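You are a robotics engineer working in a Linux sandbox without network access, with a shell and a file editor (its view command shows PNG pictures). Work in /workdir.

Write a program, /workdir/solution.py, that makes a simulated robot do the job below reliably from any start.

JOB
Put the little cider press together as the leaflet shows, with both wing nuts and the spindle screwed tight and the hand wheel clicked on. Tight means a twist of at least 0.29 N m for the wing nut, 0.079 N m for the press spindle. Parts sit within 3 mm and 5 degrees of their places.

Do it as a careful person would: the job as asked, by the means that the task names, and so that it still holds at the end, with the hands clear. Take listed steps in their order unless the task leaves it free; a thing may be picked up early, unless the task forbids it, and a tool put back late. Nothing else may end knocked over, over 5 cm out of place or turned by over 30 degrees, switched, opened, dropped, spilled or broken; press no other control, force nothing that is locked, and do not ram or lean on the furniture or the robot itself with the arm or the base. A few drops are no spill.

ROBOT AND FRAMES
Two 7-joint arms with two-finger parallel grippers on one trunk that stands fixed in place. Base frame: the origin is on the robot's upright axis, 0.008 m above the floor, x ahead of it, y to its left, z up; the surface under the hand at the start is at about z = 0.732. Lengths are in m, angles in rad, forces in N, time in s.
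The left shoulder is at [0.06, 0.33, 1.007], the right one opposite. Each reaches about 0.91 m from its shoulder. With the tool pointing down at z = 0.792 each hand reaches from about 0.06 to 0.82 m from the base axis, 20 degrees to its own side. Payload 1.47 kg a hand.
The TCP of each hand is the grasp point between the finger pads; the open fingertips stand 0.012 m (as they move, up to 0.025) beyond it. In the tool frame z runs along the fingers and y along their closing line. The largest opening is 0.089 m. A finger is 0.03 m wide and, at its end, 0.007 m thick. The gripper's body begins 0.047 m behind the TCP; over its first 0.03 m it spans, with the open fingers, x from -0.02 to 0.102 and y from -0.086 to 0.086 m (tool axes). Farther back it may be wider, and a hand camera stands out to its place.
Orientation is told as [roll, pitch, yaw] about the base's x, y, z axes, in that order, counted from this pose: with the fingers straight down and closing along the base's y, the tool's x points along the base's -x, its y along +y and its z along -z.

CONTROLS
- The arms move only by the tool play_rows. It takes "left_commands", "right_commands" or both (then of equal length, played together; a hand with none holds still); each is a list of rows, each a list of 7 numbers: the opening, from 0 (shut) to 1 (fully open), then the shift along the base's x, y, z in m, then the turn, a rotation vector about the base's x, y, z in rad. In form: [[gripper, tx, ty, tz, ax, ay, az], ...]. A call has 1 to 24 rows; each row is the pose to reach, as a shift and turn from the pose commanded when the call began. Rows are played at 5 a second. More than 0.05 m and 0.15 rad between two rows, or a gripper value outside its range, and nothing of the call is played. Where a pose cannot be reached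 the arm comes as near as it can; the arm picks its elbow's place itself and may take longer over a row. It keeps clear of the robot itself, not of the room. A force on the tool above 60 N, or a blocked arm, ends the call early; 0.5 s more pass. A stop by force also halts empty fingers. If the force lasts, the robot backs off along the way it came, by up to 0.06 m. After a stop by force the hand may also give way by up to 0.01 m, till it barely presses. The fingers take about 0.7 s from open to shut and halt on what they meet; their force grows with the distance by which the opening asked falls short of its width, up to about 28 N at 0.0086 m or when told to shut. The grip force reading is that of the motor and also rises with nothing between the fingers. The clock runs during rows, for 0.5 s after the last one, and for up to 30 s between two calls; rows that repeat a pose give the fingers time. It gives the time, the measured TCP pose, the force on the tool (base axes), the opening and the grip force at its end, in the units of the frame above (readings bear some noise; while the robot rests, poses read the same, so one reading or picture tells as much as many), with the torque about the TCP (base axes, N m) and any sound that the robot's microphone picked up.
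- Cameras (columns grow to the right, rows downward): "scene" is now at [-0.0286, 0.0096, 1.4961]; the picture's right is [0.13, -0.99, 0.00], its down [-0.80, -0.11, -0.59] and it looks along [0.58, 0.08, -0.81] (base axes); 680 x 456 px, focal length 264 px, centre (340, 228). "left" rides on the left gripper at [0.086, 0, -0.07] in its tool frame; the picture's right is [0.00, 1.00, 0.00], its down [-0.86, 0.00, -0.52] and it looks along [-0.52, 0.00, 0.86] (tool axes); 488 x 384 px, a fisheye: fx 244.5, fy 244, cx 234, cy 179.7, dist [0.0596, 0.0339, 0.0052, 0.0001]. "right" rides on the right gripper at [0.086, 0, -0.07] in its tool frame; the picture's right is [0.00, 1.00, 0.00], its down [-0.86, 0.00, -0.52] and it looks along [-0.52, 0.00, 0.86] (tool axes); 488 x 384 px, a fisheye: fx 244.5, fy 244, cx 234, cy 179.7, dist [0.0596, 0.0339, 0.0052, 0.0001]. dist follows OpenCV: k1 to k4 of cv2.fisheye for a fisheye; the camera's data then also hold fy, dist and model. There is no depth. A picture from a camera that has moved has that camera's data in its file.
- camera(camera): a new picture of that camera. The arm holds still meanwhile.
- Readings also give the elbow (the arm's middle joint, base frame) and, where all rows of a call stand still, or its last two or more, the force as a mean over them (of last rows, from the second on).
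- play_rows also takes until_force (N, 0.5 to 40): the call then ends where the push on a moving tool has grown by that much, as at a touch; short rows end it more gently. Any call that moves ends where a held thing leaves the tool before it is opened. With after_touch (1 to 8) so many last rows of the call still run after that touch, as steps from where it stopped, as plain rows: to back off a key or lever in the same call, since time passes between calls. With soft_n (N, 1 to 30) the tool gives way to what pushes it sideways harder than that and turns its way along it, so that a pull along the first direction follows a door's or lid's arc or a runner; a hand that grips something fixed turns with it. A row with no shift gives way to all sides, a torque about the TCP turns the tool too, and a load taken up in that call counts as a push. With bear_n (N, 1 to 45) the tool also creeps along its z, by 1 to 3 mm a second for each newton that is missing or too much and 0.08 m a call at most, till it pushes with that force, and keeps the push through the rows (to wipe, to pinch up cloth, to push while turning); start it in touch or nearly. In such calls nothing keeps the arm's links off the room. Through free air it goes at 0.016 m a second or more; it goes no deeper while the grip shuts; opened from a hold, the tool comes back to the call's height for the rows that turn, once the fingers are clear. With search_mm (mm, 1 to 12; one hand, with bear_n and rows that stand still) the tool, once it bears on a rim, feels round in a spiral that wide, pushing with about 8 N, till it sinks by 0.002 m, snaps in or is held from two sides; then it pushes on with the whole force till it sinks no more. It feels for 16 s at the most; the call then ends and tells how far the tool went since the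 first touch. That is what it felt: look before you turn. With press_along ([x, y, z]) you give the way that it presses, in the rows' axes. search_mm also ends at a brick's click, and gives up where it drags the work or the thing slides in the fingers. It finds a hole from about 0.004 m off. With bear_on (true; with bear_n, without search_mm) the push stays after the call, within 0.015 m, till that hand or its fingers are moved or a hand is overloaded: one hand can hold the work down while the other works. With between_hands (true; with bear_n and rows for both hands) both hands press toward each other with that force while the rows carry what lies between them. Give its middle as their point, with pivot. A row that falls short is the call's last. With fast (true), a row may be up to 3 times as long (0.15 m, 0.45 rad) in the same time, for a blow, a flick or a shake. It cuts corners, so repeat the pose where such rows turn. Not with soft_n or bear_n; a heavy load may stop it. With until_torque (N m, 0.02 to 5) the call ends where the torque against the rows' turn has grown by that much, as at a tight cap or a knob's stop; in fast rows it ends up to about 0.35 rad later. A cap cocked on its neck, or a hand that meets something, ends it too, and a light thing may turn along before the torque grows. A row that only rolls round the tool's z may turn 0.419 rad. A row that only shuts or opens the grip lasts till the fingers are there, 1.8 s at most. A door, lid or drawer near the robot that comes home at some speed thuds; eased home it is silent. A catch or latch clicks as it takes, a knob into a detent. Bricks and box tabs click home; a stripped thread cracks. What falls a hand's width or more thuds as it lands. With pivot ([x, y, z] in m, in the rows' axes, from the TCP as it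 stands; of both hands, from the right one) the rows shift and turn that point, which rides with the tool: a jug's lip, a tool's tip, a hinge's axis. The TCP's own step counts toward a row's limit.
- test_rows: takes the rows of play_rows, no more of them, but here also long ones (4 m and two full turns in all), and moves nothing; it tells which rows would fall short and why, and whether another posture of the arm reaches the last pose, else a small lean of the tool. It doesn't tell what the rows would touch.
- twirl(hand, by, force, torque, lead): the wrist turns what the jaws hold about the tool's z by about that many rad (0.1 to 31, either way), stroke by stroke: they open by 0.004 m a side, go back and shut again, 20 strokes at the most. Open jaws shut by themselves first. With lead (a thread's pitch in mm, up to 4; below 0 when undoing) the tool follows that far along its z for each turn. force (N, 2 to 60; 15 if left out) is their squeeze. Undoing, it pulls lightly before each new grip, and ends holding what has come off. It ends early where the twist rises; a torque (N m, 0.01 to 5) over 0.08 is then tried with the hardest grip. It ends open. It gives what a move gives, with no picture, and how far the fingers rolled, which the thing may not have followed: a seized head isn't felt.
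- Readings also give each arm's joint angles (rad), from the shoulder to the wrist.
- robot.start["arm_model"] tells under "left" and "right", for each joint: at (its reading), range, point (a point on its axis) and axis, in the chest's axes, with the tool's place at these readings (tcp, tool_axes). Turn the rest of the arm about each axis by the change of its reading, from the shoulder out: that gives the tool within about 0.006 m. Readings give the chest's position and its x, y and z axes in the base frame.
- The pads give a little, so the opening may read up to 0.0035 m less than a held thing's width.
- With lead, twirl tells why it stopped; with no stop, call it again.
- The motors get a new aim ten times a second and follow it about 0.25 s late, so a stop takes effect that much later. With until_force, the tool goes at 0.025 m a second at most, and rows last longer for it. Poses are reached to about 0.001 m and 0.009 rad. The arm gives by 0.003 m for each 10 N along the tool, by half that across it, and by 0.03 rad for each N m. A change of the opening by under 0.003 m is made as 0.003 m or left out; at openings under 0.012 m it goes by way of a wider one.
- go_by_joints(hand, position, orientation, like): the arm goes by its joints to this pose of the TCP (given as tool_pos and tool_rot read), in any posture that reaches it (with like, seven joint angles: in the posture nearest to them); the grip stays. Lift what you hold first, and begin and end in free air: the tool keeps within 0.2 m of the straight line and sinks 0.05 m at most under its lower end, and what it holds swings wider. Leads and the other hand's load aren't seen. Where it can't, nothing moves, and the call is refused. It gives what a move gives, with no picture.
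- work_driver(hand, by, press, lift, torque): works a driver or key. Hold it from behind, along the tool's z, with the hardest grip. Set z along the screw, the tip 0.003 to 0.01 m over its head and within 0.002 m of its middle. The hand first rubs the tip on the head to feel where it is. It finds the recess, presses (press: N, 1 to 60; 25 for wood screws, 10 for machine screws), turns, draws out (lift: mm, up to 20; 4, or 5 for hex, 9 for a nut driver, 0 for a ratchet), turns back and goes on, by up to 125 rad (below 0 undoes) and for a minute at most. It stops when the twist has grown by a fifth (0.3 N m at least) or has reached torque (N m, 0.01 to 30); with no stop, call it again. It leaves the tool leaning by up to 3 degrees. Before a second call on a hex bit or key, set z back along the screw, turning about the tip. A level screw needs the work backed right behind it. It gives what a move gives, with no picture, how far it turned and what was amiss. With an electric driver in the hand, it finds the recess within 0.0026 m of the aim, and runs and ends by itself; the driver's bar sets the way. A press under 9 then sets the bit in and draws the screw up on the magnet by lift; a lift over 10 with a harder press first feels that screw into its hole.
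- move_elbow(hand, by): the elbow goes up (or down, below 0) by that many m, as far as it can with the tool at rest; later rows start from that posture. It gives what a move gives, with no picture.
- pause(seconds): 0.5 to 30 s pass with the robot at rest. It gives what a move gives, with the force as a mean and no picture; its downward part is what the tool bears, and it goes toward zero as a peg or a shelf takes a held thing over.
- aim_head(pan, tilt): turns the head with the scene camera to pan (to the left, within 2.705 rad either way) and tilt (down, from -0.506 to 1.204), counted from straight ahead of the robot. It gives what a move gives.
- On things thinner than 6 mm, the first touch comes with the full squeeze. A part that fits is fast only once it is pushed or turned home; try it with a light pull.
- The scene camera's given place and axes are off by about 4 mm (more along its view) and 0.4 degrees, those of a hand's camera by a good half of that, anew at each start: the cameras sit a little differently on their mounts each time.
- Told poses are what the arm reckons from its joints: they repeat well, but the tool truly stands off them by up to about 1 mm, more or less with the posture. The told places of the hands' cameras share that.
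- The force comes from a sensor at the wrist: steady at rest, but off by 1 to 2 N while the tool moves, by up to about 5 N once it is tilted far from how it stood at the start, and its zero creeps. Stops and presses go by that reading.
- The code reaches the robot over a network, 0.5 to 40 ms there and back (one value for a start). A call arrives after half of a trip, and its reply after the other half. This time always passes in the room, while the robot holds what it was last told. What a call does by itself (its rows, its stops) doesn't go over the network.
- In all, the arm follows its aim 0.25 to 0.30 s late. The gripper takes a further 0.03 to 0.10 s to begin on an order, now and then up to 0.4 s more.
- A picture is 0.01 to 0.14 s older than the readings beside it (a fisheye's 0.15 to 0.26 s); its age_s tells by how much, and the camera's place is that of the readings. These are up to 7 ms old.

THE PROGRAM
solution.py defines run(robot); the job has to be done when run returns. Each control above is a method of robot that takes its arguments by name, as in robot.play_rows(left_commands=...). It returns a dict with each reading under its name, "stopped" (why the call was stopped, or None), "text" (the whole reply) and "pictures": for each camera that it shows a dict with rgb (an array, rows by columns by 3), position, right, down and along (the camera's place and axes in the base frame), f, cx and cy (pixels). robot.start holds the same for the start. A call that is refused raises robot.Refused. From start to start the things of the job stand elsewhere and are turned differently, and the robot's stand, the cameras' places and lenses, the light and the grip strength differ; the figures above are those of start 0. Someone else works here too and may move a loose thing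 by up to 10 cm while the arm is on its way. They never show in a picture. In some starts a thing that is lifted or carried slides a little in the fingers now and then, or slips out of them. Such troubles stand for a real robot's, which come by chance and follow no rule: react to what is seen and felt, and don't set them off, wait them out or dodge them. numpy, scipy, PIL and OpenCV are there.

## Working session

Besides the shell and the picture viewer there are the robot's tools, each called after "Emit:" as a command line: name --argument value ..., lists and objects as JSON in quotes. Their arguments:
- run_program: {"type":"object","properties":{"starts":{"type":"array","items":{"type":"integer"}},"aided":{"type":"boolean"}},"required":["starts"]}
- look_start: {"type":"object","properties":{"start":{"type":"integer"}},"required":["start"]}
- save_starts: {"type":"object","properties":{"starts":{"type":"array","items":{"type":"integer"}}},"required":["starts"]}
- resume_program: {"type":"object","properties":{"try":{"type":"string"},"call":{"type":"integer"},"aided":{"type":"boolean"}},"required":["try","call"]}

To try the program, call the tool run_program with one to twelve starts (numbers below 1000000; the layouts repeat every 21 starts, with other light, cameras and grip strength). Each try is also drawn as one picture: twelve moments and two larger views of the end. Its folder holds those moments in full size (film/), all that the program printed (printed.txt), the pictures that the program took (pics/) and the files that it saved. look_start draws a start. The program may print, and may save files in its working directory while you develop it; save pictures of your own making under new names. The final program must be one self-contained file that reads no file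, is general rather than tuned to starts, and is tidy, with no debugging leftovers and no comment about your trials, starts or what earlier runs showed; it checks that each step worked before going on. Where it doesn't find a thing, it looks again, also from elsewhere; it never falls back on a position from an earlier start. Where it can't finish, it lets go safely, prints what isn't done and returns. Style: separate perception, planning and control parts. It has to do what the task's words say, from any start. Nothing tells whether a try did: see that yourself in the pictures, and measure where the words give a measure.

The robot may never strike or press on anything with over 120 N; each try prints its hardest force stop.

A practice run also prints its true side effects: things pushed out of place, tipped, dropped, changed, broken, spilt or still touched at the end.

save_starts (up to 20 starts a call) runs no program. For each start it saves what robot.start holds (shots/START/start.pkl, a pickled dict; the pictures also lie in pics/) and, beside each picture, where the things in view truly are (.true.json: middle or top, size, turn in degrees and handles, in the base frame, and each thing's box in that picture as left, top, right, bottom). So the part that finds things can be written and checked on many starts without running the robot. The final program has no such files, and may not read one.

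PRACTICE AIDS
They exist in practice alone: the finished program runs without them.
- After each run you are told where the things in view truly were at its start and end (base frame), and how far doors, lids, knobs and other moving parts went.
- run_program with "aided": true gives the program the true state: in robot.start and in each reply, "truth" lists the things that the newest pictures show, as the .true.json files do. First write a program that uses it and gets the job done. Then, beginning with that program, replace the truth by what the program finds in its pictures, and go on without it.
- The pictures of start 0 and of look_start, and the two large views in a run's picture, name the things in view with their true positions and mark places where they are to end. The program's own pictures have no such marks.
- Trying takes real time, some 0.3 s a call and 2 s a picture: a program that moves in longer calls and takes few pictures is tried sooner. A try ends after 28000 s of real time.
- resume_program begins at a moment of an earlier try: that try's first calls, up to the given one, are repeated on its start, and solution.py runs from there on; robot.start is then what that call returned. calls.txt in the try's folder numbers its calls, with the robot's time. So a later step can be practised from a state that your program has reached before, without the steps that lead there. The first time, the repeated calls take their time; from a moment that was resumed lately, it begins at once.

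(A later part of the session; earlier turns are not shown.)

```bash
cd /workdir && cat src/70_control.py src/72_hand.py src/78_lookout.py
```

```text
# ======================================================================================
# Control
# ======================================================================================

ROLL_LIMIT = 2.95


class Arm:
    """One arm with its hand and camera."""

    def __init__(self, robot, side, readings):
        self.robot, self.side, self.readings = robot, side, readings
        self.kinematics = Kinematics(robot.start, side)
        self.asked = self.opening
        self.correction = np.eye(4)
        self.settled = False
        self.sounds = ""

    def _reading(self, name):
        return self.readings[f"{self.side}_{name}"]

    @property
    def pose(self):
        axes = Rotation.from_euler("xyz", self._reading("tool_rot")).as_matrix() @ np.diag([-1.0, 1.0, -1.0])
        return pose(self._reading("tool_pos"), axes)

    @property
    def opening(self):
        return self._reading("grip_width")

    @property
    def joints(self):
        return np.array(self._reading("joint angles"))

    @property
    def roll(self):
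        return self.joints[6]

    @property
    def roll_left(self):
        """How far the tool can still turn clockwise, as seen from behind."""
        return ROLL_LIMIT - self.kinematics.roll_sense * self.roll

    @property
    def force(self):
        return np.array(self._reading("wrist_force"))

    @property
    def torque(self):
        return np.array(self._reading("torque"))

    def call(self, control, **arguments):
        try:
            reply = getattr(self.robot, control)(**arguments)
        except self.robot.Refused as refusal:
            raise Trouble(f"{control} was refused: {refusal}") from refusal
        self.readings.update({name: value for name, value in reply.items() if name != "pictures"})
        self.sounds += str(reply.get("heard", ""))
        return reply

    def play(self, poses, **options):
        """Runs through the poses and returns the last reply; a stop ends the run early."""
        grip = float(np.clip(self.asked / FULL_OPENING, 0, 1))
        reference = self.pose
        for first in range(0, len(poses), 24):
            chunk = poses[first:first + 24]
            rows = [[grip, *map(float, difference(reference, goal))] for goal in chunk]
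            reply = self.call("play_rows", **{f"{self.side}_commands": rows}, **options)
            reference = chunk[-1]
            if reply["stopped"]:
                break
        self.settled = len(poses) > 1 and np.allclose(poses[-1], poses[-2]) and not reply["stopped"]
        return reply

    def move(self, goal, step=0.04, angle=0.13, **options):
        return self.play(straight(self.pose, goal, step, angle), **options)

    def twist(self, angle, sink=0.0, hold=0, **options):
        """Turns the tool clockwise about the upright while it sinks, then holds it for so many rows."""
        count = math.ceil(abs(angle) / 0.148)
        poses = [nudged(self.pose, np.array([0, 0, -sink, 0, 0, -angle]) * (i + 1) / count) for i in range(count)]
        return self.play(poses + poses[-1:] * hold, **options)

    def rest(self, rows=2, **options):
        return self.play([self.pose] * rows, **options)

    def grip(self, opening):
        """Asks for an opening, waits for the fingers and returns the opening that they reached."""
        self.asked = opening
        self.rest(4)
        return self.opening

    def settle_at(self, goal, point=(0, 0, 0), tolerance=0.4 * MM):
        """Closes in on the goal until the given point of the tool is there as exactly as the arm allows."""
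        for _ in range(3):
            miss = carry(goal, point) - carry(self.pose, point)
            if norm(miss * (1, 1, 0.5)) < tolerance and norm(difference(self.pose, goal)[3:]) < 0.012:
                break
            self.play(straight(self.pose, goal, 0.02) + [goal])

    def ease_off(self, unloaded):
        """Gives way to whatever pushes the tool sideways beyond the unloaded reading."""
        for _ in range(3):
            push = (self.force - unloaded) * (1, 1, 0)
            if norm(push) > 1.5:
                self.play([moved(self.pose, 0.3 * MM * unit(push) + 0.15 * MM * push)] * 3)

    def raise_elbow(self):
        """Swings the elbow back up, in steps so small that the tool hardly leaves its place."""
        for _ in range(5):
            change = wrap(self.kinematics.postures([self.pose])[0][0] - self.joints)
            posture = self.joints + change * 0.6 / max(0.6, abs(change[2]))
            if abs(change[2]) < 0.2 or abs(posture[6]) > ROLL_LIMIT:
                break
            self.call("go_by_joints", hand=self.side, position=self._reading("tool_pos"),
                      orientation=self._reading("tool_rot"), like=posture.tolist())

    def look(self):
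        if not self.settled:
            self.rest(2)
        picture = self.call("camera", camera=self.side)["pictures"][self.side]
        return View(picture, self.correction, self.pose, self.opening)


class Hand(Arm):
    """An arm that knows the table, and what it holds."""

    def __init__(self, robot, side, readings, layout):
        super().__init__(robot, side, readings)
        self.layout = layout
        self.load = None
        self.grasp = None
        self.taken_from = None
        self.first_hold = None
        self.held_width = 0.0
        sign = 1 if side == "left" else -1
        self.parking = tool_pose((0.33, sign * 0.56, 1.06), PI + sign * 0.7)
        self.junction = tool_pose((0.42, sign * 0.3, 1.1), PI)

    def points(self):
        if self.load is None:
            return load_points(self.asked)
        return load_points(self.grasp.width, self.load.shape, self.load.frame)

    def play(self, poses, **options):
        reply = super().play(poses, **options)
        if self.load is not None and (self.opening < self.held_width / 2 or "left the tool" in str(reply["stopped"])):
            thing, self.load = self.load, None
            thing.frame, thing.lost = self.pose @ thing.frame, True
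            self.layout.things.append(thing)
            raise Trouble(f"the {thing.name} has slipped out of the fingers")
        return reply

    def is_near(self, goal):
        twist = difference(self.pose, goal)
        return norm(twist[:3]) < 5 * MM and norm(twist[3:]) < 0.04

    def height_over(self, goal):
        return self.pose[2, 3] - goal[2, 3]

    def route(self, goal):
        """A free way to the goal, if need be by way of the junction."""
        plan = functools.partial(plan_route, self.kinematics, self.layout.relief(), points=self.points())
        try:
            return plan(self.pose, self.roll, goal)
        except Shortfall:
            roll = self.kinematics.postures([self.junction])[0][0, 6]
            return plan(self.pose, self.roll, self.junction) + plan(self.junction, roll, goal)

    def follow(self, path, **options):
        """Runs through poses that should be free."""
        reply = self.play(path, **options)
        if reply["stopped"] or norm(self.force) > 15:
            raise Surprise(f"the {self.side} hand met something on its way")

    def travel(self, goal, opening=None):
        """Goes to the goal clear of everything, feeling its way once it is down among the loose things."""
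        if opening is not None:
            self.asked = min(self.asked, opening)
        points, lofty = self.points(), self.layout.table + CRUISE - 0.02
        if abs(self.joints[2]) > 0.45:
            path = self.route(goal)
            for index in np.nonzero(self.layout.relief().room(path, points, 0.035) > 17 * MM)[0]:
                if lowest(path[index], points) > lofty:
                    self.follow(path[:index + 1] + [path[index]])
                    self.raise_elbow()
                    break
        for _ in range(3):
            path = self.route(goal)
            brisk = list(path)
            while len(brisk) > 1 and above(brisk[-2], goal) and lowest(brisk[-1], points) < lofty:
                brisk.pop()
            self.follow(brisk + brisk[-1:])
            if len(brisk) < len(path) and self.is_near(brisk[-1]):
                self.follow(straight(self.pose, goal, 0.02), until_force=7)
            if self.is_near(goal):
                break
        else:
            self.kinematics.dead_ends.append(goal)
            raise Shortfall(f"the {self.side} arm falls short")
        if opening is not None and opening > self.asked:
            self.grip(opening)

    def rise(self, height, step=0.02):
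        self.play(straight(self.pose, raised(self.pose, height), step) + [raised(self.pose, height)])

    def lower(self, goal, force, beyond=0.0, step=2.5 * MM):
        """Feels its way down to the goal, or so far beyond it, and returns how far above the goal it stopped."""
        self.move(raised(goal, -beyond), step, until_force=force)
        return self.height_over(goal)

    def park(self):
        if not self.is_near(self.parking):
            self.travel(self.parking)

    def look_at(self, target, distance, count, variety=0.5):
        """Pictures of the target from several sides."""
        views = []
        for goal in viewpoints(self.layout, self.kinematics, self.pose, target, distance, count + 2, variety):
            if len(views) < count:
                with contextlib.suppress(Shortfall):
                    self.travel(goal, None if self.load else FULL_OPENING)
                    views.append(self.look())
        if not views:
            raise Shortfall(f"the {self.side} camera finds no place to look from")
        return views

    def can_reach(self, goal):
        try:
            return bool(self.route(goal))
        except Shortfall:
            return False

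    def pick(self, thing, grasp):
        """Takes the thing, after a last look from right above."""
        self.travel(raised(grasp.tool, HOVER), grasp.opening)
        thing.doubtful = True
        shape = thing.shape.amid(thing.frame, self.layout.around(thing))
        view = self.look()
        fit = fit_resting([view], thing.kind, thing.frame, 1.5 * MM, (6, 4, 3, 2, 1.5), shape)
        if fit.support < 0.25:
            thing.lost = True
            raise Trouble(f"the {thing.name} is not where it was")
        goal = level_change(thing.frame, fit.frame) @ grasp.tool
        thing.frame = fit.frame
        self.settle_at(raised(goal, HOVER - 0.012), tolerance=0.8 * MM)
        if self.lower(goal, 5) > 2 * MM:
            raise Surprise(f"the fingers met something on their way to the {thing.name}")
        self.settle_at(goal, tolerance=0.9 * MM)
        if not -grasp.slack < self.grip(0) - grasp.width < 4 * MM:
            self.grip(grasp.opening)
            thing.lost = True
            raise Trouble(f"the fingers did not get hold of the {thing.name}")
        thing.colour = colour_of(view, thing.shape, thing.frame)
        self.layout.things.remove(thing)
        self.first_hold = shift(y=-(inverse(self.pose) @ goal)[1, 3]) @ inverse(self.pose) @ thing.frame
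        self.taken_from, thing.frame = thing.frame, self.first_hold
        self.load, self.grasp, self.held_width = thing, grasp, self.opening
        self.rise(HOVER - 0.01)

    def release(self):
        """Lets go of the load, rises clear of it and returns it at the pose where it was left."""
        thing, self.load = self.load, None
        thing.frame = self.pose @ thing.frame
        self.layout.things.append(thing)
        self.grip(self.grasp.release)
        self.rise(HOVER)
        return thing

    def check_hold(self):
        """Looks how the load now sits in the fingers, and returns the picture."""
        view = self.look()
        fit = fit_held(view, self.load.shape, self.first_hold)
        swung = fit_swung(view, self.load.shape, self.first_hold) if fit.support < 0.35 else fit
        if swung.support > max(0.46, fit.support + 0.2):
            self.load.frame = self.first_hold = swung.frame
        elif fit.support > 0.25:
            self.load.frame = fit.frame
        return view

    def set_down(self, place):
        self.travel(raised(place @ inverse(self.load.frame), 0.02))
        self.check_hold()
        goal = place @ inverse(self.load.frame)
        if self.lower(goal, 4, 8 * MM) > 3 * MM:
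            self.lower(goal, 6, 8 * MM)
        thing = self.release()
        thing.frame = raised(thing.frame, place[2, 3] - thing.position[2])

    def insert(self, seat, place):
        """Guides the load into its seat; place is the pose on the pan at which it is to be let go."""
        layout, enough = self.layout, min(seat.depth / 2, 7.5 * MM)
        self.travel(raised(layout.pan @ place @ inverse(self.load.frame), seat.depth + APPROACH))
        for attempt in range(4):
            view = self.check_hold()
            layout.follow_pan([view], (self.load.shape, view.tool @ self.load.frame))
            goal = layout.pan @ place @ inverse(self.load.frame)
            if norm(difference(self.pose, goal)[3:]) > 0.2:
                raise Trouble(f"the {self.load.name} has turned in the fingers")
            self.settle_at(raised(goal, seat.depth + 4 * MM), self.load.position)
            unloaded = self.force
            entered = self.feel_in(goal, max(enough, seat.depth - seat.fall - 8.5 * MM))
            if self.height_over(goal) > enough + seat.fall and (entered or attempt > 1):
                self.rest(8, bear_n=10, search_mm=4, press_along=[0, 0, -1])
            if -4.5 * MM < self.height_over(goal) <= enough + seat.fall:
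                if self.height_over(goal) > enough:
                    self.settle_at(raised(goal, self.height_over(goal) + 1.5 * MM))
                return self.centre(place) if seat.roomy else self.ease_off(unloaded)
            self.rise(seat.depth + APPROACH - self.height_over(goal), 0.01)
        raise Trouble(f"the {self.load.name} does not go in")

    def feel_in(self, goal, rim):
        """Lowers the tool toward the goal and tells whether it got below the rim, a height over the goal.

        Where the load catches, it is lifted a little and tried again close beside that spot.
        """
        unloaded = self.force
        self.lower(goal, 5, 8 * MM, 1.5 * MM)
        pushed = heading(self.force - unloaded)
        for sixth in (0, 1, -1, 2, -2, 3):
            if self.height_over(goal) > rim:
                aim = moved(goal, 1.3 * MM * bearing(pushed + sixth * PI / 3))
                self.settle_at(raised(aim, self.height_over(goal) + 3 * MM), self.load.position)
                self.lower(aim, 5, 8 * MM, 1.5 * MM)
        return self.height_over(goal) <= rim

    def centre(self, place):
        """Looks how far the load, down in its seat, is off its place on the pan, and shifts it there."""
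        layout, load = self.layout, self.load
        for _ in range(3):
            view = self.look()
            layout.follow_pan([view], (load.shape, view.tool @ load.frame))
            home = layout.pan @ place
            shape = load.shape.amid(home, layout.around(load, home[:3, 3]))
            fit = fit_resting([view], load.kind, home, 2 * MM, shape=shape)
            goal = moved(self.pose, (home - fit.frame)[:3, 3] * (1, 1, 0))
            if fit.support < 0.3 or norm(goal - self.pose) < 0.7 * MM:
                break
            self.settle_at(raised(goal, 2 * MM), load.position)
            self.settle_at(goal, load.position)

    def drag_pan(self, first, last, place):
        """Draws the pan to the place with shut fingers inside its ring, from the first tool pose to the last."""
        self.travel(first, 0)
        stopped = self.move(last, 2.5 * MM, bear_n=3)["stopped"]
        self.layout.pan = moved(place, (self.pose - last)[:3, 3] * (1, 1, 0))
        self.move(moved(self.pose, (0 if stopped else 0.02) * unit(first[:3, 3] - last[:3, 3]) + 0.004 * Z), 0.01)
        if stopped:
            raise Surprise("the pan did not slide all the way")

    def enclose(self, grasp):
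        """Closes the fingers to the grasp's width for a moment."""
        self.travel(raised(grasp.tool, HOVER - 0.012), grasp.opening)
        if self.lower(grasp.tool, 3) < 2 * MM:
            self.settle_at(grasp.tool)
            for opening in (grasp.width + 0.012, grasp.width + 0.005, grasp.width, grasp.width + 0.008):
                self.grip(opening)
        self.rise(HOVER)

    def screw_tight(self, part, tool):
        """Screws the part, which stands under the tool pose, home by half turns until it is tight."""
        thread = THREADS[part.name]
        if self.lower(tool, 4) > 2 * MM:
            raise Trouble(f"the fingers do not get down around the {part.name}")
        self.settle_at(tool)
        for _ in range(24):
            if self.roll_left < 1.5:
                self.wind_back(tool[:3, 3])
            zero = self.torque[2]
            self.grip(thread.gap)
            reply = self.twist(min(PI, self.roll_left - 1.0), MM, until_torque=thread.onset)
            tight = bool(reply["stopped"]) and self.tighten(thread, zero)
            self.grip(thread.opening)
            if tight:
                return self.rise(HOVER)
            self.wind_back(tool[:3, 3])
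        raise Trouble(f"the {part.name} does not get tight")

    def tighten(self, thread, zero):
        """Grips firmly, turns on in small steps and tells whether the part then takes the thread's full twist.

        If the twist stalls, the press may be turning on the table, and the hand bears down to stop that.
        """
        if thread.lag:
            self.twist(-thread.lag, hold=1)
            self.grip(0)
        twists, spare = [], thread.spare
        while len(twists) < 40 and self.roll_left > 0.03:
            stalled = sum(twists[:len(twists) + spare - thread.spare]) > 7 * thread.twist
            self.twist(0.024, hold=2, **({"bear_n": 8} if stalled else {}))
            twists.append(self.torque[2] - zero)
            steady = sum(twists[-4:]) / 4
            if steady >= thread.twist or spare < thread.spare:
                spare -= 1
            if spare < 0 or twists[-1] > thread.twist + 0.3:
                return True
            if len(twists) >= 10 and steady < thread.onset / 2:
                break
        return False

    def wind_back(self, centre):
        """Turns the open hand back by half a turn, if the wrist has the room for it."""
        yaw, angle = tilt_and_yaw(self.pose)[1], PI * (self.roll_left + PI < 2 * ROLL_LIMIT)
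        self.play([tool_pose(centre, yaw + angle * min(i / 11, 1)) for i in range(1, 13)], fast=True)

    def has_clicked(self):
        return "snap" in self.sounds or "click" in self.sounds

    def press_on(self, top, forces):
        """Presses down on a point with shut fingers, harder and harder until a click is heard."""
        tools = [tool_pose(top + Z * fingertip(0), yaw) for yaw in AROUND]
        scores = rate_places(self.layout.relief(), self.kinematics, [raised(tool, 0.01) for tool in tools], [0] * len(tools), 0)
        tool = tools[int(np.argmax(scores - [norm(difference(self.pose, tool)[3:]) for tool in tools]))]
        self.travel(raised(tool, 0.02), 0)
        self.lower(tool, 3, 0.01)
        self.sounds = ""
        for force in forces:
            if not self.has_clicked():
                self.rest(8, bear_n=force)
        self.rise(HOVER)


AREA = (0.18, -0.62), (1.0, 0.8)
SURVEY = {"right": [(0.45, -0.36, 0.0), (0.68, -0.33, 0.0), (0.64, -0.1, 0.3), (0.42, -0.08, 0.3)],
          "left": [(0.45, 0.5, 0.0), (0.66, 0.36, 0.0), (0.45, 0.25, 0.0)]}


class Crew:
    """Both hands, one of them at work at a time, and the ways in which they look for things."""

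    def __init__(self, robot):
        self.layout, readings = Layout(), dict(robot.start)
        self.hands = {side: Hand(robot, side, readings, self.layout) for side in ("left", "right")}
        self.working = self.hands["right"]

    def hand(self, side):
        """The hand of that side, with the other one out of its way."""
        self.hands["left" if side == "right" else "right"].park()
        self.working = self.hands[side]
        return self.working

    def sides_for(self, position):
        return ("left", "right") if position[1] > 0 else ("right", "left")

    def look_at(self, target, distance, count):
        return self.hand(self.sides_for(target)[0]).look_at(target, distance, count)

    def overview(self):
        """Looks the whole table over; at first this also shows roughly how the cameras sit."""
        views = []
        for side, stations in SURVEY.items():
            hand, own = self.hand(side), []
            for goal in filter(hand.can_reach, (tool_pose((x, y, 1.02), PI + yaw, 0.54) for x, y, yaw in stations)):
                hand.travel(goal, FULL_OPENING)
                own.append(hand.look())
            correction = calibrate(own)[0] if own and self.layout.pan is None else np.eye(4)
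            hand.correction = hand.correction @ correction
            views += [view.with_camera(view.frame @ correction) for view in own]
        return Overview(views, *AREA, 2 * MM)

    def survey(self):
        """Finds everything on the table for the first time."""
        layout, overview = self.layout, self.overview()
        fit = find_pan(overview)
        if fit.support < 0.4:
            raise Trouble("the pan is not to be seen")
        layout.pan, layout.table = fit.frame, fit.frame[2, 3]
        layout.things = [Thing(KINDS["leaflet"], find_leaflet(overview, layout.pan))]
        for name in ("rack", "board", "hoop", "ram", "plate", "beam", "wheel", "spindle", "nut", "nut"):
            frame = search(overview, KINDS[name], layout.table, layout.vacancy())[0].frame
            layout.things.append(Thing(KINDS[name], frame, RACK if name == "rack" else None))
            if name == "rack":
                layout.things += [Thing(KINDS["stave"], frame @ pocket) for pocket in POCKETS]
        for thing in layout.things[1:]:
            thing.colour = colour_of(best_views(overview.views, thing.middle)[0], thing.shape, thing.frame)

    def take_stock(self):
        """Looks the table over again and follows whatever has moved."""
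        layout, overview = self.layout, self.overview()
        layout.pan = find_press(overview, layout.press(), layout.pan).frame
        for thing in layout.things:
            if thing.name in PARTS + ("board",) and not thing.lost:
                views, shape = best_views(overview.views, thing.position), thing.shape.amid(thing.frame, layout.around(thing))
                if fit_resting(views, thing.kind, thing.frame, shape=shape).support < 0.28:
                    thing.frame = search(overview, thing.kind, layout.table, layout.vacancy([thing]))[0].frame
                    thing.doubtful = True

    def examine(self, thing, point):
        """Looks from close by whether a missing part lies at the point in any way; returns the best fit there."""
        views = self.look_at(point, thing.kind.distance, 3)
        frame, score = self.layout.hunt(views, thing, point, 0.03)[0]
        fit = self.layout.fit_loose(views, thing, frame)
        fit.score = min(score, 1.3 * fit.support) - 0.06 * sum(norm(point - find) < 0.03 for find in thing.finds)
        return fit

    def search_for(self, thing):
        """Searches around a part's last place and then all over the table, the longer the less choosy."""
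        examined, best = [], Fit(thing.frame, 0.0, 0)
        for number, centre in enumerate(search_points(self.layout, thing.middle)):
            with contextlib.suppress(Shortfall):
                for frame, score in self.layout.hunt(self.look_at(centre, 0.28, 3), thing, centre, 0.18):
                    middle = carry(frame, thing.shape.middle)
                    if score > max(0.2, 0.7 * best.score) and all(norm(middle - other) > 0.04 for other in examined):
                        examined.append(middle)
                        best = max(best, self.examine(thing, middle), key=lambda fit: fit.score)
                    if best.score > 0.48 - 0.016 * number:
                        thing.finds.append(carry(best.frame, thing.shape.middle))
                        return best.frame
        thing.finds.clear()
        raise Trouble(f"the {thing.name} is not to be found")

    def locate(self, thing):
        """Makes sure of where a part is."""
        if thing.doubtful and not thing.lost:
            fit = self.layout.fit_loose(self.look_at(thing.middle, thing.kind.distance, 2), thing, thing.frame)
            if fit.support >= 0.3:
                thing.seen_at(fit.frame)
        if thing.doubtful or thing.lost:
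            thing.lost = True
            thing.seen_at(self.search_for(thing))

    def gauge(self):
        """Finds exactly how both cameras sit and where the bare pan stands."""
        layout = self.layout
        for side in ("right", "left"):
            hand = self.hand(side)
            views = hand.look_at(layout.pan[:3, 3] + Z * RING_TOP, 0.25, 4, 3)
            rough = fit_pose(views, PAN, layout.pan, [8 * MM, 8 * MM, MM, 0, 0, 0.06], (14, 10, 6, 4, 3)).frame
            correction = calibrate(views, rough)[0]
            views = [view.with_camera(view.frame @ correction) for view in views]
            fit = fit_pose(views, PAN, rough, [2 * MM, 2 * MM, 2 * MM, 0, 0, 0.02], (4, 3, 2, 1.5))
            if fit.support < 0.45:
                raise Surprise("the pan is not where it should be")
            hand.correction = hand.correction @ correction
            layout.pan, layout.table = fit.frame, fit.frame[2, 3]
```

```bash
cd /workdir && cat src/35_kinds.py src/64_layout.py src/66_grasps.py
```

```text
class Kind:
    """One sort of thing as it rests on a level surface.

    rest is its pose over that surface, and levels are the heights of the edges that mark it from
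    above. These look the same after a turn by period (0 if it is round), and twins are the changes
    of pose that they hardly tell apart. A small part may also lie on the board or, with one of its
    slants, against it; its tint weighs red, green and blue so that it stands out against wood.
    After a fall the thing may also lie on its other faces. It is best looked at from its distance.
    """

    def __init__(self, name, shape, levels, period, rest=SAME, tint=None, twins=(SAME,), slants=(SAME,), faces=()):
        self.name, self.shape, self.levels, self.period = name, shape, levels, period
        self.rest, self.tint, self.twins, self.slants, self.faces = rest, tint, twins, slants, faces
        self.distance = 0.19 if tint else 0.26


def turns(count, period=2 * PI):
    return [turn(Z, period * i / count) for i in range(count)]


END_OVER_END = shift(z=STAVE_LENGTH) @ turn(Y, PI)
LYING = turn(Y, PI / 2) @ turn(Z, PI / 2)
STEEL, BRASS = (-1.0, 0.0, 1.0), (-0.4, 1.4, -1.0)
KINDS = {kind.name: kind for kind in [
    Kind("pan", PAN, [RING_TOP], PI / 6, twins=turns(6, PI)),
    Kind("leaflet", LEAFLET, [0.004], 2 * PI),
    Kind("rack", FULL_RACK, [0.03, 0.11], PI),
    Kind("board", BOARD, [BOARD_HEIGHT, BLOCK_TOP], 2 * PI),
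    Kind("stave", STAVE, [STAVE_LENGTH], PI, faces=[turn(Y, PI / 2), LYING]),
    Kind("hoop", HOOP, [HOOP_HEIGHT], 0),
    Kind("ram", RAM, [0.02, RAM_HEIGHT], 0, faces=[turn(Y, 1.7)]),
    Kind("plate", PLATE, [0.005, PLATE_HEIGHT], 0),
    Kind("beam", BEAM, [BEAM_HEIGHT], PI),
    Kind("wheel", WHEEL, [WHEEL_HEIGHT], 0, tint=STEEL),
    Kind("spindle", SPINDLE, [0.016], 2 * PI, shift(z=COLLAR_RADIUS) @ LYING, STEEL,
         [np.eye(4), shift(z=COLLAR_HEIGHT) @ turn(Y, PI)], [turn(X, pitch) for pitch in (-0.5, -0.25, 0, 0.25, 0.5)]),
    Kind("nut", NUT, [0.011], 2 * PI, shift(z=0.009) @ LYING, BRASS,
         slants=[turn(X, pitch) @ turn(Z, roll) for pitch in (-0.3, 0, 0.3, 0.55) for roll in (-0.3, 0, 0.3)],
         faces=[SAME, LYING @ turn(X, 0.55)])]}


PARTS = ("plate", "hoop", "ram", "beam", "nut", "spindle", "wheel")
BASKET = ("stave", "hoop", "ram")


class Thing:
    """A thing at a pose. It is doubtful until it has been seen from close by, and lost if it is not there.

    Its finds are the points at which searches for it have ended.
    """

    def __init__(self, kind, frame, shape=None):
        self.kind, self.frame, self.shape = kind, frame, shape or kind.shape
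        self.doubtful, self.lost = kind.name in PARTS, False
        self.seat, self.colour, self.finds = None, None, []

    @property
    def name(self):
        return self.kind.name

    @property
    def position(self):
        return self.frame[:3, 3]

    @property
    def middle(self):
        return carry(self.frame, self.shape.middle)

    @property
    def tilt(self):
        return angle_between(self.frame[:3, 2], Z)

    def seen_at(self, frame):
        self.frame = frame @ END_OVER_END if self.name == "stave" and frame[2, 2] < 0 else frame
        self.doubtful = self.lost = False


class Seat:
    """Where a part comes to rest on the pan, and in how many turns about its axis it may.

    The hand guides it in by depth; if the fingers get no further, it may be let go higher by its fall.
    It counts as seated if it then seems off by no more than aside, high and tilt. Faults are changes
    of pose by which it is apt to be off. A roomy seat does not centre the part by itself.
    """

    def __init__(self, name, frame, count, depth, fall=0.0, aside=4.5 * MM, high=3.5 * MM, tilt=0.06,
                 faults=(), roomy=False):
        self.name, self.frame, self.depth, self.fall = name, frame, depth, fall
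        self.aside, self.high, self.tilt, self.faults, self.roomy = aside, high, tilt, faults, roomy
        self.places = [frame @ around for around in turns(count)]


class Thread:
    """How a part is screwed home.

    It has count grips all round, for fingertips at the height above the beam. The fingers clear it at
    the opening and drive it at the gap, where it trails them by the angle lag. A twist over onset shows
    that it has run down; it is then turned on until it takes the full twist, and by spare steps more.
    """

    def __init__(self, count, height, opening, gap, lag, onset, twist, spare):
        self.count, self.height, self.opening, self.gap, self.lag = count, height, opening, gap, lag
        self.onset, self.twist, self.spare = onset, twist, spare


BEAM_TOP = SHOULDER + BEAM_HEIGHT
LEANING = [turn(Y, lean) for lean in (-0.08, -0.04, 0.04, 0.08)]
COCKED = [shift(z=0.008) @ turn(around[:3, 0], 0.1) for around in turns(6)]
PLATE_SEAT = Seat("plate", shift(z=PAN_FLOOR + MM), 8, 0.015, aside=2.2 * MM, faults=COCKED, roomy=True)
STAVE_SEATS = [Seat("stave", SLOTS[k], 2, 0.016, aside=6 * MM, high=8 * MM, tilt=0.125, faults=LEANING)
               for k in (0, 11, 5, 6, 1, 10, 4, 7, 2, 9, 3, 8)]
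HOOP_SEAT = Seat("hoop", flat(Z * 0.112, PI / 12), 12, 0.018, fall=0.006, high=4 * MM, faults=COCKED)
RAM_SEAT = Seat("ram", shift(z=0.036), 12, 0.098, aside=2.2 * MM, roomy=True)
BEAM_SEAT = Seat("beam", shift(z=SHOULDER), 2, POST_TOP - SHOULDER)
NUT_SEATS = [Seat("nut", shift(x, 0, POST_TOP - 0.006), 24, 0.006, tilt=0.125) for x in (-POST_OFFSET, POST_OFFSET)]
SPINDLE_SEAT = Seat("spindle", shift(z=BEAM_TOP + 0.009), 24, 0.022, tilt=0.125)
WHEEL_SEAT = Seat("wheel", shift(z=BEAM_TOP + COLLAR_HEIGHT), 12, 0.014)
SEATS = [PLATE_SEAT, *STAVE_SEATS, HOOP_SEAT, RAM_SEAT, BEAM_SEAT, *NUT_SEATS, SPINDLE_SEAT, WHEEL_SEAT]
THREADS = {"nut": Thread(2, 0.0155, 0.07, 0.024, 0.52, 0.15, 0.38, 5),
           "spindle": Thread(24, 0.004, 0.05, 0.0, 0.0, 0.08, 0.21, 1)}


class Layout:
    """What is known of the table: the pan, the parts mounted on it, and everything else."""

    def __init__(self):
        self.table = 0.742
        self.pan = None
        self.mounted = []
        self.things = []

    def named(self, name):
        return [thing for thing in self.things if thing.name == name]

    def leaning_staves(self):
        return [part for part in self.mounted if part.name == "stave" and part.tilt > 0.038]

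    def press(self, without=()):
        """The shape of the pan with all that is mounted on it."""
        shape = Shape().join(PAN)
        for part in self.mounted:
            if part not in without:
                shape.join(part.shape, part.frame, edges=part.name not in ("nut", "plate"))
        return shape

    def follow_pan(self, views, newcomer=None):
        """Refits the pan in the pictures; a newcomer is the shape and pose of a part that hides some of it."""
        guess, shape = raised(self.pan, self.table - self.pan[2, 3]), self.press()
        if newcomer is not None:
            shape.join(newcomer[0], inverse(guess) @ newcomer[1], edges=False)
        fit = fit_press(views, shape, guess)
        if fit.support < 0.25:
            raise Surprise("the pan is not where it was")
        self.pan = fit.frame

    def follow_screw(self, views, part, foot):
        """Refits a nut or the spindle over its foot on the beam, and the pan, which may have turned along with it."""
        shape = self.press()
        if fit_press(views, shape, self.pan).support < 0.35:
            self.pan = best_of(fit_press(views, shape, self.pan @ foot @ turn(Z, -angle) @ inverse(foot))
                               for angle in np.arange(0, 0.4, 0.03)).frame
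        self.follow_pan(views)
        fit = fit_screw(views, part.shape, self.pan @ foot)
        if fit.support < 0.3:
            raise Surprise(f"the {part.name} is not where it was")
        part.frame = inverse(self.pan) @ fit.frame

    def follow_staves(self, views):
        """Finds how each mounted stave leans, if the pictures show it."""
        for stave in self.mounted:
            if stave.name == "stave":
                fit = self.fit_in_seat(views, stave, self.pan @ stave.seat.frame)
                if fit.support > 0.3 and fit.count > 50:
                    self.note_mounted(stave, fit.frame)

    def fit_in_seat(self, views, part, home, *others):
        surroundings = Shape().join(self.press([part]), self.pan, edges=False)
        return fit_seated(views, part.shape, home, surroundings, [*others, *(home @ way for way in part.seat.faults)])

    def note_mounted(self, part, frame):
        """Notes a part as standing in its seat; its height there is better known than pictures tell it."""
        frame = inverse(self.pan) @ (frame if part.name == "stave" else aligned(frame, Z))
        part.frame = raised(frame, part.seat.frame[2, 3] - frame[2, 3])
        if part in self.things:
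            self.things.remove(part)
            self.mounted.append(part)

    def placed(self, without=(), press=True):
        placed = [(thing.shape, thing.frame) for thing in self.things if thing not in without and not thing.lost]
        if press and self.pan is not None:
            placed.append((self.press(), self.pan))
        return placed

    def relief(self, without=(), press=True):
        """The height map; while the pan is not found, anything as high as its posts may stand anywhere."""
        return Relief(self.table + (POST_TOP if self.pan is None else 0), self.placed(without, press))

    def around(self, thing, point=None):
        """The thing's neighbours, or those it would have at a point, as a shape that may hide a part of it."""
        shape, point = Shape(), thing.position if point is None else point
        for other, frame in self.placed([thing]):
            if norm(frame[:2, 3] - point[:2]) < 0.2:
                shape.join(other, frame, edges=False)
        return shape

    def fit_loose(self, views, thing, guess):
        return fit_closely(views, thing.kind, guess, self.table, self.around(thing, guess[:3, 3]))

    def hunt(self, views, thing, centre, radius):
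        """The likeliest poses of a missing part around a point, with their scores; nothing stays on the leaflet."""
        known, fellows = Shape(), Shape()
        for shape, frame in self.placed([thing], press=False) + [(PAN, self.pan)] + [
                (part.shape, self.pan @ part.frame) for part in self.mounted]:
            known.join(shape, frame)
            if shape is thing.shape:
                fellows.join(shape, frame)
        barred = [(leaflet.shape, raised(leaflet.frame, 1.0)) for leaflet in self.named("leaflet")]
        return Hunt(views, thing, known, fellows, Relief(self.table, self.placed([thing]) + barred)).run(centre, radius)

    def vacancy(self, without=()):
        """A test whether a thing's middle can be at a point, clear of all that is known and higher than the board."""
        relief = self.relief(without)
        small = [thing.middle for thing in self.things if thing.kind.tint and thing not in without and not thing.lost]
        return lambda point: (relief.room([shift(*point[:2], self.table + 0.012)], np.zeros((1, 3)))[0] >= 0
                              and all(norm(point[:2] - middle[:2]) > 0.015 for middle in small))


class Grasp:
    """A way to take a part: the tool's pose, the width between the pads, and the openings before and after.

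    The pads may close further than that width by its slack.
    """

    def __init__(self, tool, width, opening, cost=0.0, release=None, slack=4 * MM):
        self.tool, self.width, self.opening, self.cost = tool, width, opening, cost
        self.release, self.slack = release or opening, slack


def pinch(point, yaw, lean, width, drop, offset=0.0):
    """The tool pose at which the pads close on the point, their lowest corner drop below it."""
    sin, cos = abs(math.sin(lean)), math.cos(lean)
    inset = min(0.015, 1.5 * drop / (cos + 1.5 * sin))
    depth = (drop - inset * sin) / cos
    return tool_pose(point, yaw, lean) @ shift(np.sign(lean) * (0.015 - inset) + offset, 0, depth - fingertip(width))


AROUND = np.arange(24) * PI / 12


def round_grasps(frame, height, width, drops, leans):
    return [Grasp(frame @ pinch((0, 0, height), yaw, lean, width, drop), width, width + 0.018,
                  abs(lean) + 100 * (drops[0] - drop))
            for yaw in AROUND for lean in leans for drop in drops]


def stave_grasps(frame):
    return [Grasp(frame @ pinch((0, 0, 0.092), yaw, lean, STAVE_THICKNESS, 0.014, offset), STAVE_THICKNESS, 0.024,
                  0.8 * abs(lean) + 30 * abs(offset), release=0.016)
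            for yaw in (PI / 2, -PI / 2) for lean in (-0.2, -0.1, 0, 0.1, 0.2, 0.3, 0.4)
            for offset in np.array([-12, -8, -4, -2, 0, 2, 4, 8, 12]) * MM]


def hoop_grasps(frame):
    return [Grasp(frame @ around @ pinch((0.0685, 0, 0.016), yaw, 0, 0.016, 0.008), 0.016, 0.034, release=0.026)
            for around in turns(12) for yaw in (PI / 2, -PI / 2)]


def beam_grasps(frame):
    return [Grasp(frame @ pinch((0, 0, 0.012), yaw, lean, BEAM_WIDTH, drop), BEAM_WIDTH, opening,
                  2 * abs(lean) + 100 * (0.0105 - drop) + 20 * (0.048 - opening))
            for yaw in (0, PI) for lean in (0, 0.15, 0.3) for drop in (0.0105, 0.007) for opening in (0.048, 0.038)]


LEANS = (-0.45, -0.3, -0.15, 0, 0.15, 0.3, 0.45, 0.6, 0.75, 0.9)


def lying_grasps(point, direction, width, drops, openings, leans=LEANS):
    """Grasps of a lying part, the fingers closing level and square to the direction."""
    return [Grasp(pinch(point, heading(direction) + side, lean, width, drop, offset), width, opening,
                  0.5 * abs(lean) + 100 * (drops[0] - drop) + 50 * abs(offset) + 40 * (openings[0] - opening))
            for side in (0, PI) for lean in leans
            for drop in drops for opening in openings for offset in ((0, -8 * MM, 8 * MM) if lean == 0 else (0,))]


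def nut_grasps(frame):
    """A lying nut is held by both wing tips; if one of them is down, the fingers scrape the table."""
    dip = abs(frame[2, 0]) * NUT_SPAN / 2
    tips, across = carry(frame, (0, 0, 0.017)) - dip * Z, np.cross(frame[:3, 0], Z)
    drops, leans = ([0.0078, 0.005], LEANS) if dip < 3 * MM else ([0.004, 0.003, 0.002, 0.001], [0])
    return lying_grasps(tips, across, NUT_SPAN * norm(frame[:2, 0]), drops, [0.06, 0.054], leans)


def rough_grasps(thing, risk):
    """Grasps from all sides that close on whatever lies between the pads, up to a risk that it gets away.

    That risk grows where the pads don't meet the part opposite each other, or only with their rims.
    """
    skin, middle, options = carry(thing.frame, thing.shape.skin), thing.middle, []
    first = heading(np.cross(thing.frame[:3, 2], Z) if thing.tilt > 0.3 else thing.frame[:3, 0])
    full, tip = min(middle[2] - skin[:, 2].min(), 0.016), fingertip(0.03)
    offsets = [offset for offset in (0, -0.008, 0.008, -0.025, 0.025) if abs(offset) < 0.4 * np.ptp(skin, axis=0).max()]
    for yaw, lean, drop, offset in itertools.product(first + AROUND, LEANS, (full - MM, full / 2, full / 5), offsets):
        tool = pinch(middle - offset * bearing(yaw), yaw, lean, 0.03, drop)
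        local = carry(inverse(tool), skin)
        between = local[(np.abs(local[:, 0]) < 0.014) & (local[:, 2] < tip - 2 * MM)]
        inner = between[(np.abs(between[:, 0]) < 0.009) & (between[:, 2] < tip - 4.5 * MM)]
        if len(inner) < 8:
            continue
        low, high = between[:, 1].min(), between[:, 1].max()
        one, other = between[between[:, 1] < low + MM], between[between[:, 1] > high - MM]
        width = 2 * MM * round((high - low) / (2 * MM))
        skew = np.linalg.norm(one[:, None, ::2] - other[:, ::2], axis=2).min() / max(width, MM)
        doubt = max(skew, 300 * (high - low - np.ptp(inner[:, 1])))
        if width < 0.06 and doubt < risk:
            tool = tool @ shift(0, (low + high) / 2, tip - fingertip(width))
            cost = 3 * doubt + 0.3 * abs(lean) + 100 * (full - drop) + 20 * abs(offset)
            options += [Grasp(tool, width, width + play, cost + 40 * (0.014 - play), slack=width - 3 * MM)
                        for play in (0.014, 0.008)]
    return options


def grasps(thing):
    """The ways to take a part so that it sits exactly enough in the fingers to be mounted."""
    frame = thing.frame
    if thing.name == "plate":
        return round_grasps(frame, 0.014, 0.016, [0.007], [0, 0.25])
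    if thing.name == "ram":
        return round_grasps(frame, 0.105, 0.025, [0.018], [0, 0.2, 0.4])
    if thing.name == "wheel":
        return round_grasps(frame, 0.011, 2 * WHEEL_RADIUS, [0.0095, 0.006], [0, 0.25, 0.5, 0.7])
    if thing.name == "spindle":
        return lying_grasps(carry(frame, (0, 0, 0.008)), frame[:3, 2], 0.0288, [0.0125, 0.009, 0.004], [0.046, 0.038])
    return {"stave": stave_grasps, "hoop": hoop_grasps, "beam": beam_grasps, "nut": nut_grasps}[thing.name](frame)


HOVER, APPROACH = 0.04, 0.012


def load_points(opening, shape=None, hold=None):
    """Points all over the hand and what it holds, in the tool frame."""
    points = hand_points(round(opening, 3))
    return points if shape is None else np.vstack([points, carry(hold, np.vstack([shape.points, *shape.hulls]))])


def grasp_room(relief, tools, openings):
    """The gap that the hand leaves at each tool pose, with the opening that belongs to it."""
    room = np.zeros(len(tools))
    for opening in set(openings):
        chosen = np.array(openings) == opening
        room[chosen] = relief.room(np.array(tools)[chosen], load_points(opening), -0.4 * MM)
    return room


def rate(room, ease):
    """How good a tool pose is that leaves the given gap and lets the arm work with the given ease."""
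    return np.where((room >= 0) & (ease > 0), 1.5 * np.sqrt(np.clip(room / 0.0075, 0, 1)) + 2 * np.minimum(ease, 0.45), -99)


class Transfer:
    """A plan to take a part with a grasp and to bring it to a place."""

    def __init__(self, thing, grasp, place, score):
        self.thing, self.grasp, self.place, self.score = thing, grasp, place, score


def rate_grasps(layout, kinematics, thing, options):
    tools = [grasp.tool for grasp in options]
    room = np.minimum(grasp_room(layout.relief(), tools, [grasp.opening for grasp in options]),
                      grasp_room(layout.relief([thing]), tools, [grasp.width for grasp in options]))
    ease = np.minimum(kinematics.ease(tools), kinematics.ease([raised(tool, HOVER + 0.02) for tool in tools]))
    return rate(room, ease) - [grasp.cost for grasp in options]


def rate_places(relief, kinematics, tools, openings, depth):
    """Rates tool poses at which a part is let go; the camera should look down on the work."""
    tools, openings = np.array(tools), np.array(openings)
    ease, room = kinematics.ease(tools), np.full(len(tools), -1.0)
    ease[ease > 0] = np.minimum(ease[ease > 0], kinematics.ease([raised(tool, depth + 0.03) for tool in tools[ease > 0]]))
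    room[ease > 0] = grasp_room(relief, tools[ease > 0], list(openings[ease > 0]))
    return rate(room, ease) + 1.5 * np.minimum(tools[:, 2, 0] - tools[:, 2, 2], 1.0)


def plan_transfer(layout, kinematics, thing, options, places, depth):
    """The best way for an arm to take the part and bring it to one of the places, lowering it by depth, or None."""
    scores = rate_grasps(layout, kinematics, thing, options)
    numbers = [i for i in np.argsort(-scores) if scores[i] > -9]
    pairs = list(itertools.product(numbers[:70], places))
    if not pairs:
        return None
    relief, to_part = layout.relief([thing]), inverse(thing.frame)
    tools = [place @ to_part @ options[i].tool for i, place in pairs]
    totals = rate_places(relief, kinematics, tools, [options[i].release for i, _ in pairs], depth)
    totals += [scores[i] for i, _ in pairs]
    for best in np.argsort(-totals)[:12]:
        number, place = pairs[best]
        if totals[best] < -9:
            break
        start, goal = raised(options[number].tool, HOVER), raised(tools[best], depth + APPROACH)
        points = load_points(options[number].width, thing.shape, inverse(options[number].tool) @ thing.frame)
        try:
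            plan_route(kinematics, relief, start, kinematics.postures([start])[0][0, 6], goal, points)
        except Trouble:
            continue
        return Transfer(thing, options[number], place, totals[best])
    return None


def plan_turning(kinematics, home, thread):
    """The best upright tool pose for screwing a part down to its home, and its score."""
    centre = home[:3, 3] + Z * (thread.height + fingertip(0.024))
    tools = [tool_pose(centre, heading((home @ around)[:3, 0])) for around in turns(thread.count)]
    angles, ease = kinematics.postures(tools)
    scores = np.where(ease > 0, np.minimum(ease, 0.5) - 0.1 * np.abs(kinematics.roll_sense * angles[:, 6] + 1.9), -99)
    return tools[int(np.argmax(scores))], scores.max()


def plan_righting(layout, kinematics, stave):
    """A loose grasp around a stave's top, and around the hoop if that is on, which stands the stave up; or None."""
    hooped = any(part.name == "hoop" for part in layout.mounted)
    middle, width, opening = (0.0027, 0.0175, 0.038) if hooped else (0, 0.012, 0.034)
    options = list(itertools.product((PI / 2, -PI / 2), np.arange(-0.4, 0.55, 0.05), (0, -3 * MM, 3 * MM)))
    tools = [layout.pan @ stave.seat.frame @ pinch((middle, 0, 0.094), yaw, lean, width, 0.01, offset)
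             for yaw, lean, offset in options]
    scores = rate_places(layout.relief(), kinematics, tools, [opening] * len(tools), 0.01)
    best = int(np.argmax(scores - [2 * abs(lean) + 100 * abs(offset) for _, lean, offset in options]))
    return Grasp(tools[best], width, opening) if scores[best] > -9 else None


def footprint(shape, frame):
    """The convex outline of a shape from above."""
    return cv2.convexHull(carry(frame, np.vstack(shape.hulls))[:, :2].astype(np.float32))


def gap(outline, other):
    """The distance between two convex outlines; zero if they overlap."""
    if cv2.intersectConvexConvex(outline, other)[0] > 0:
        return 0.0
    return min(abs(cv2.pointPolygonTest(a, tuple(map(float, corner)), True))
               for a, b in ((outline, other), (other, outline)) for corner in b[:, 0])


def neighbours(layout, thing):
    """The loose parts close to the thing, the closest first."""
    outline = footprint(thing.shape, thing.frame)
    gaps = {other: gap(outline, footprint(other.shape, other.frame))
            for other in layout.things if other.name in PARTS and other is not thing and not other.lost}
    return [other for other in sorted(gaps, key=gaps.get) if gaps[other] < 0.06]


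def ways_to_move(thing):
    """Sets of grasps, each with the pose over the table in which to leave the thing; the best come first."""
    yield grasps(thing), thing.kind.rest
    yield rough_grasps(thing, 0.35), thing.kind.rest
    risky, unturned, axis = rough_grasps(thing, 2.0), pose(axes=thing.frame[:3, :3]), thing.frame[:3, 2]
    for frame in (aligned(unturned, axis * (1, 1, 0) if abs(axis[2]) < 0.7 else axis * Z), unturned):
        yield risky, raised(frame, -lowest(frame, thing.shape.skin))


def spare_places(layout, thing, rest, keep_clear, side):
    """Free places near an arm where the part can rest in that way, clear of the given outlines as well."""
    sign = 1 if side == "left" else -1
    outlines = [footprint(*item) for item in layout.placed([thing])] + list(keep_clear)
    spots = [shift(x, sign * y, layout.table) for x in np.arange(0.33, 0.7, 0.03) for y in np.arange(0.12, 0.56, 0.03)]
    spots.sort(key=lambda spot: norm(spot[:2, 3] - (0.47, sign * 0.33)))
    places = []
    for border in (0.05, 0.03, 0.012):
        for spot, around in itertools.product(spots, turns(8)):
            place = spot @ around @ rest
            outline = footprint(thing.shape, place)
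            (near, right), (_, left) = outline[:, 0].min(0), outline[:, 0].max(0)
            if near > 0.28 and right > -0.48 and left < 0.64 and all(gap(outline, other) > border for other in outlines):
                places.append(place)
            if len(places) >= 24:
                return places
    return places


def viewpoints(layout, kinematics, now, target, distance, count, variety=0.5):
    """Tool poses from which the hand's camera sees the target well, each from another side."""
    sight = carry(turn(Y, -0.42), Z * distance) + (0.086, 0, -0.07)
    options = np.array([tool_pose(target, yaw, lean) @ pose(-sight - Z * extra)
                        for yaw in AROUND for lean in (0.0, 0.2, 0.4, 0.6, 0.8) for extra in (0, 0.04, 0.08, 0.14)])
    eyes = options[:, :3, :3] @ (0.086, 0, -0.07) + options[:, :3, 3] - target
    points = np.vstack([load_points(opening) for opening in (0, FULL_OPENING / 2, FULL_OPENING)])
    room = layout.relief().room(options, points, 0.025)
    scores = rate(room - 0.015, kinematics.ease(options)) + 2 * unit(eyes)[:, 2]
    scores += 0.3 * options[:, :3, 1] @ now[:3, 1] - 3 * np.linalg.norm(eyes, axis=1) / distance
    chosen = []
    while len(chosen) < count and scores.max() > -50:
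        best = int(np.argmax(scores))
        chosen.append(options[best])
        scores -= 1.5 * np.exp(-np.sum((unit(eyes) - unit(eyes[best])) ** 2, 1) / 0.45 ** 2)
        scores -= variety * np.exp(-np.sum((options[:, :3, 1] - options[best, :3, 1]) ** 2, 1))
    return chosen


def search_points(layout, last):
    """Where to look for a part that was last at a point: on whatever stands there, and then farther and farther off."""
    low = layout.table + 0.03
    top = layout.relief().heights(last + [0.02 * bearing(angle) for angle in AROUND]).max()
    grid = [np.array([x, y, low]) for x in (0.34, 0.56, 0.78) for y in (-0.44, -0.2, 0.04, 0.28, 0.52)]
    below = [np.array([*last[:2], height]) for height in ([top, low] if low + 0.07 < top < last[2] + 0.02 else [low])]
    return below + sorted(grid, key=lambda point: norm(point - last))


def plan_pan_place(layout, shoulders):
    """Where to draw the pan so that both arms reach all of it; also its track and the parts that lie in it."""
    now, shape = layout.pan, layout.press()
    outlines = [(thing, footprint(thing.shape, thing.frame)) for thing in layout.things]
    here, best = footprint(shape, now), None
    spots = [now[:2, 3], *itertools.product(np.arange(0.44, 0.6, 0.015), np.arange(-0.075, 0.1, 0.015))]
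    for spot in spots:
        place = pose((*spot, now[2, 3]), now[:3, :3])
        way = norm(place[:3, 3] - now[:3, 3])
        track = cv2.convexHull(np.vstack([here, footprint(shape, place)]))
        leaving = cv2.convexHull(np.vstack([footprint(shape, moved(now, (place - now)[:3, 3] * 0.2)), footprint(shape, place)]))
        posts = carry(place, [(-POST_OFFSET, 0, 0), (POST_OFFSET, 0, 0)])[:, :2]
        blockers = [thing for thing, outline in outlines
                    if way > 0 and gap(leaving, outline) < min(0.012, gap(here, outline) + MM)
                    or thing.name in PARTS and np.linalg.norm(posts - thing.position[:2], axis=1).min() < 0.1]
        stretch = max(norm(place[:2, 3] - shoulder[:2]) for shoulder in shoulders)
        cost = (12 * max(0.0, stretch - 0.56) + way + 0.25 * (way > 0)
                + sum(0.6 if thing.name in PARTS else 20 for thing in blockers))
        if best is None or cost < best[0]:
            best = cost, place, track, blockers
    return best[1:]


def plan_drag(layout, kinematics, place):
    """The first and last tool pose for drawing the pan by its ring with shut fingers, and a score."""
    start, end = layout.pan[:3, 3], place[:3, 3]
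    ahead = unit(end - start)
    angles = list(itertools.product(AROUND, (0.0, 0.2)))
    firsts = [pinch(start + 0.02 * ahead + Z * RING_TOP, yaw, lean, 0, 0.013) for yaw, lean in angles]
    lasts = [moved(first, end - start + 0.022 * ahead) for first in firsts]
    room = np.minimum(layout.relief().room(firsts, load_points(0)), layout.relief(press=False).room(lasts, load_points(0)))
    ease = np.min([kinematics.ease(tools) for tools in (firsts, lasts, [raised(tool, 0.12) for tool in firsts])], axis=0)
    scores = rate(room, ease) + [abs(bearing(yaw) @ ahead) - 2 * lean for yaw, lean in angles]
    for best in np.argsort(-scores)[:12]:
        if scores[best] > -9 and kinematics.follows(straight(firsts[best], lasts[best]), kinematics.postures([firsts[best]])[0][0, 6]):
            return scores[best], firsts[best], lasts[best]
    return -99, None, None
```

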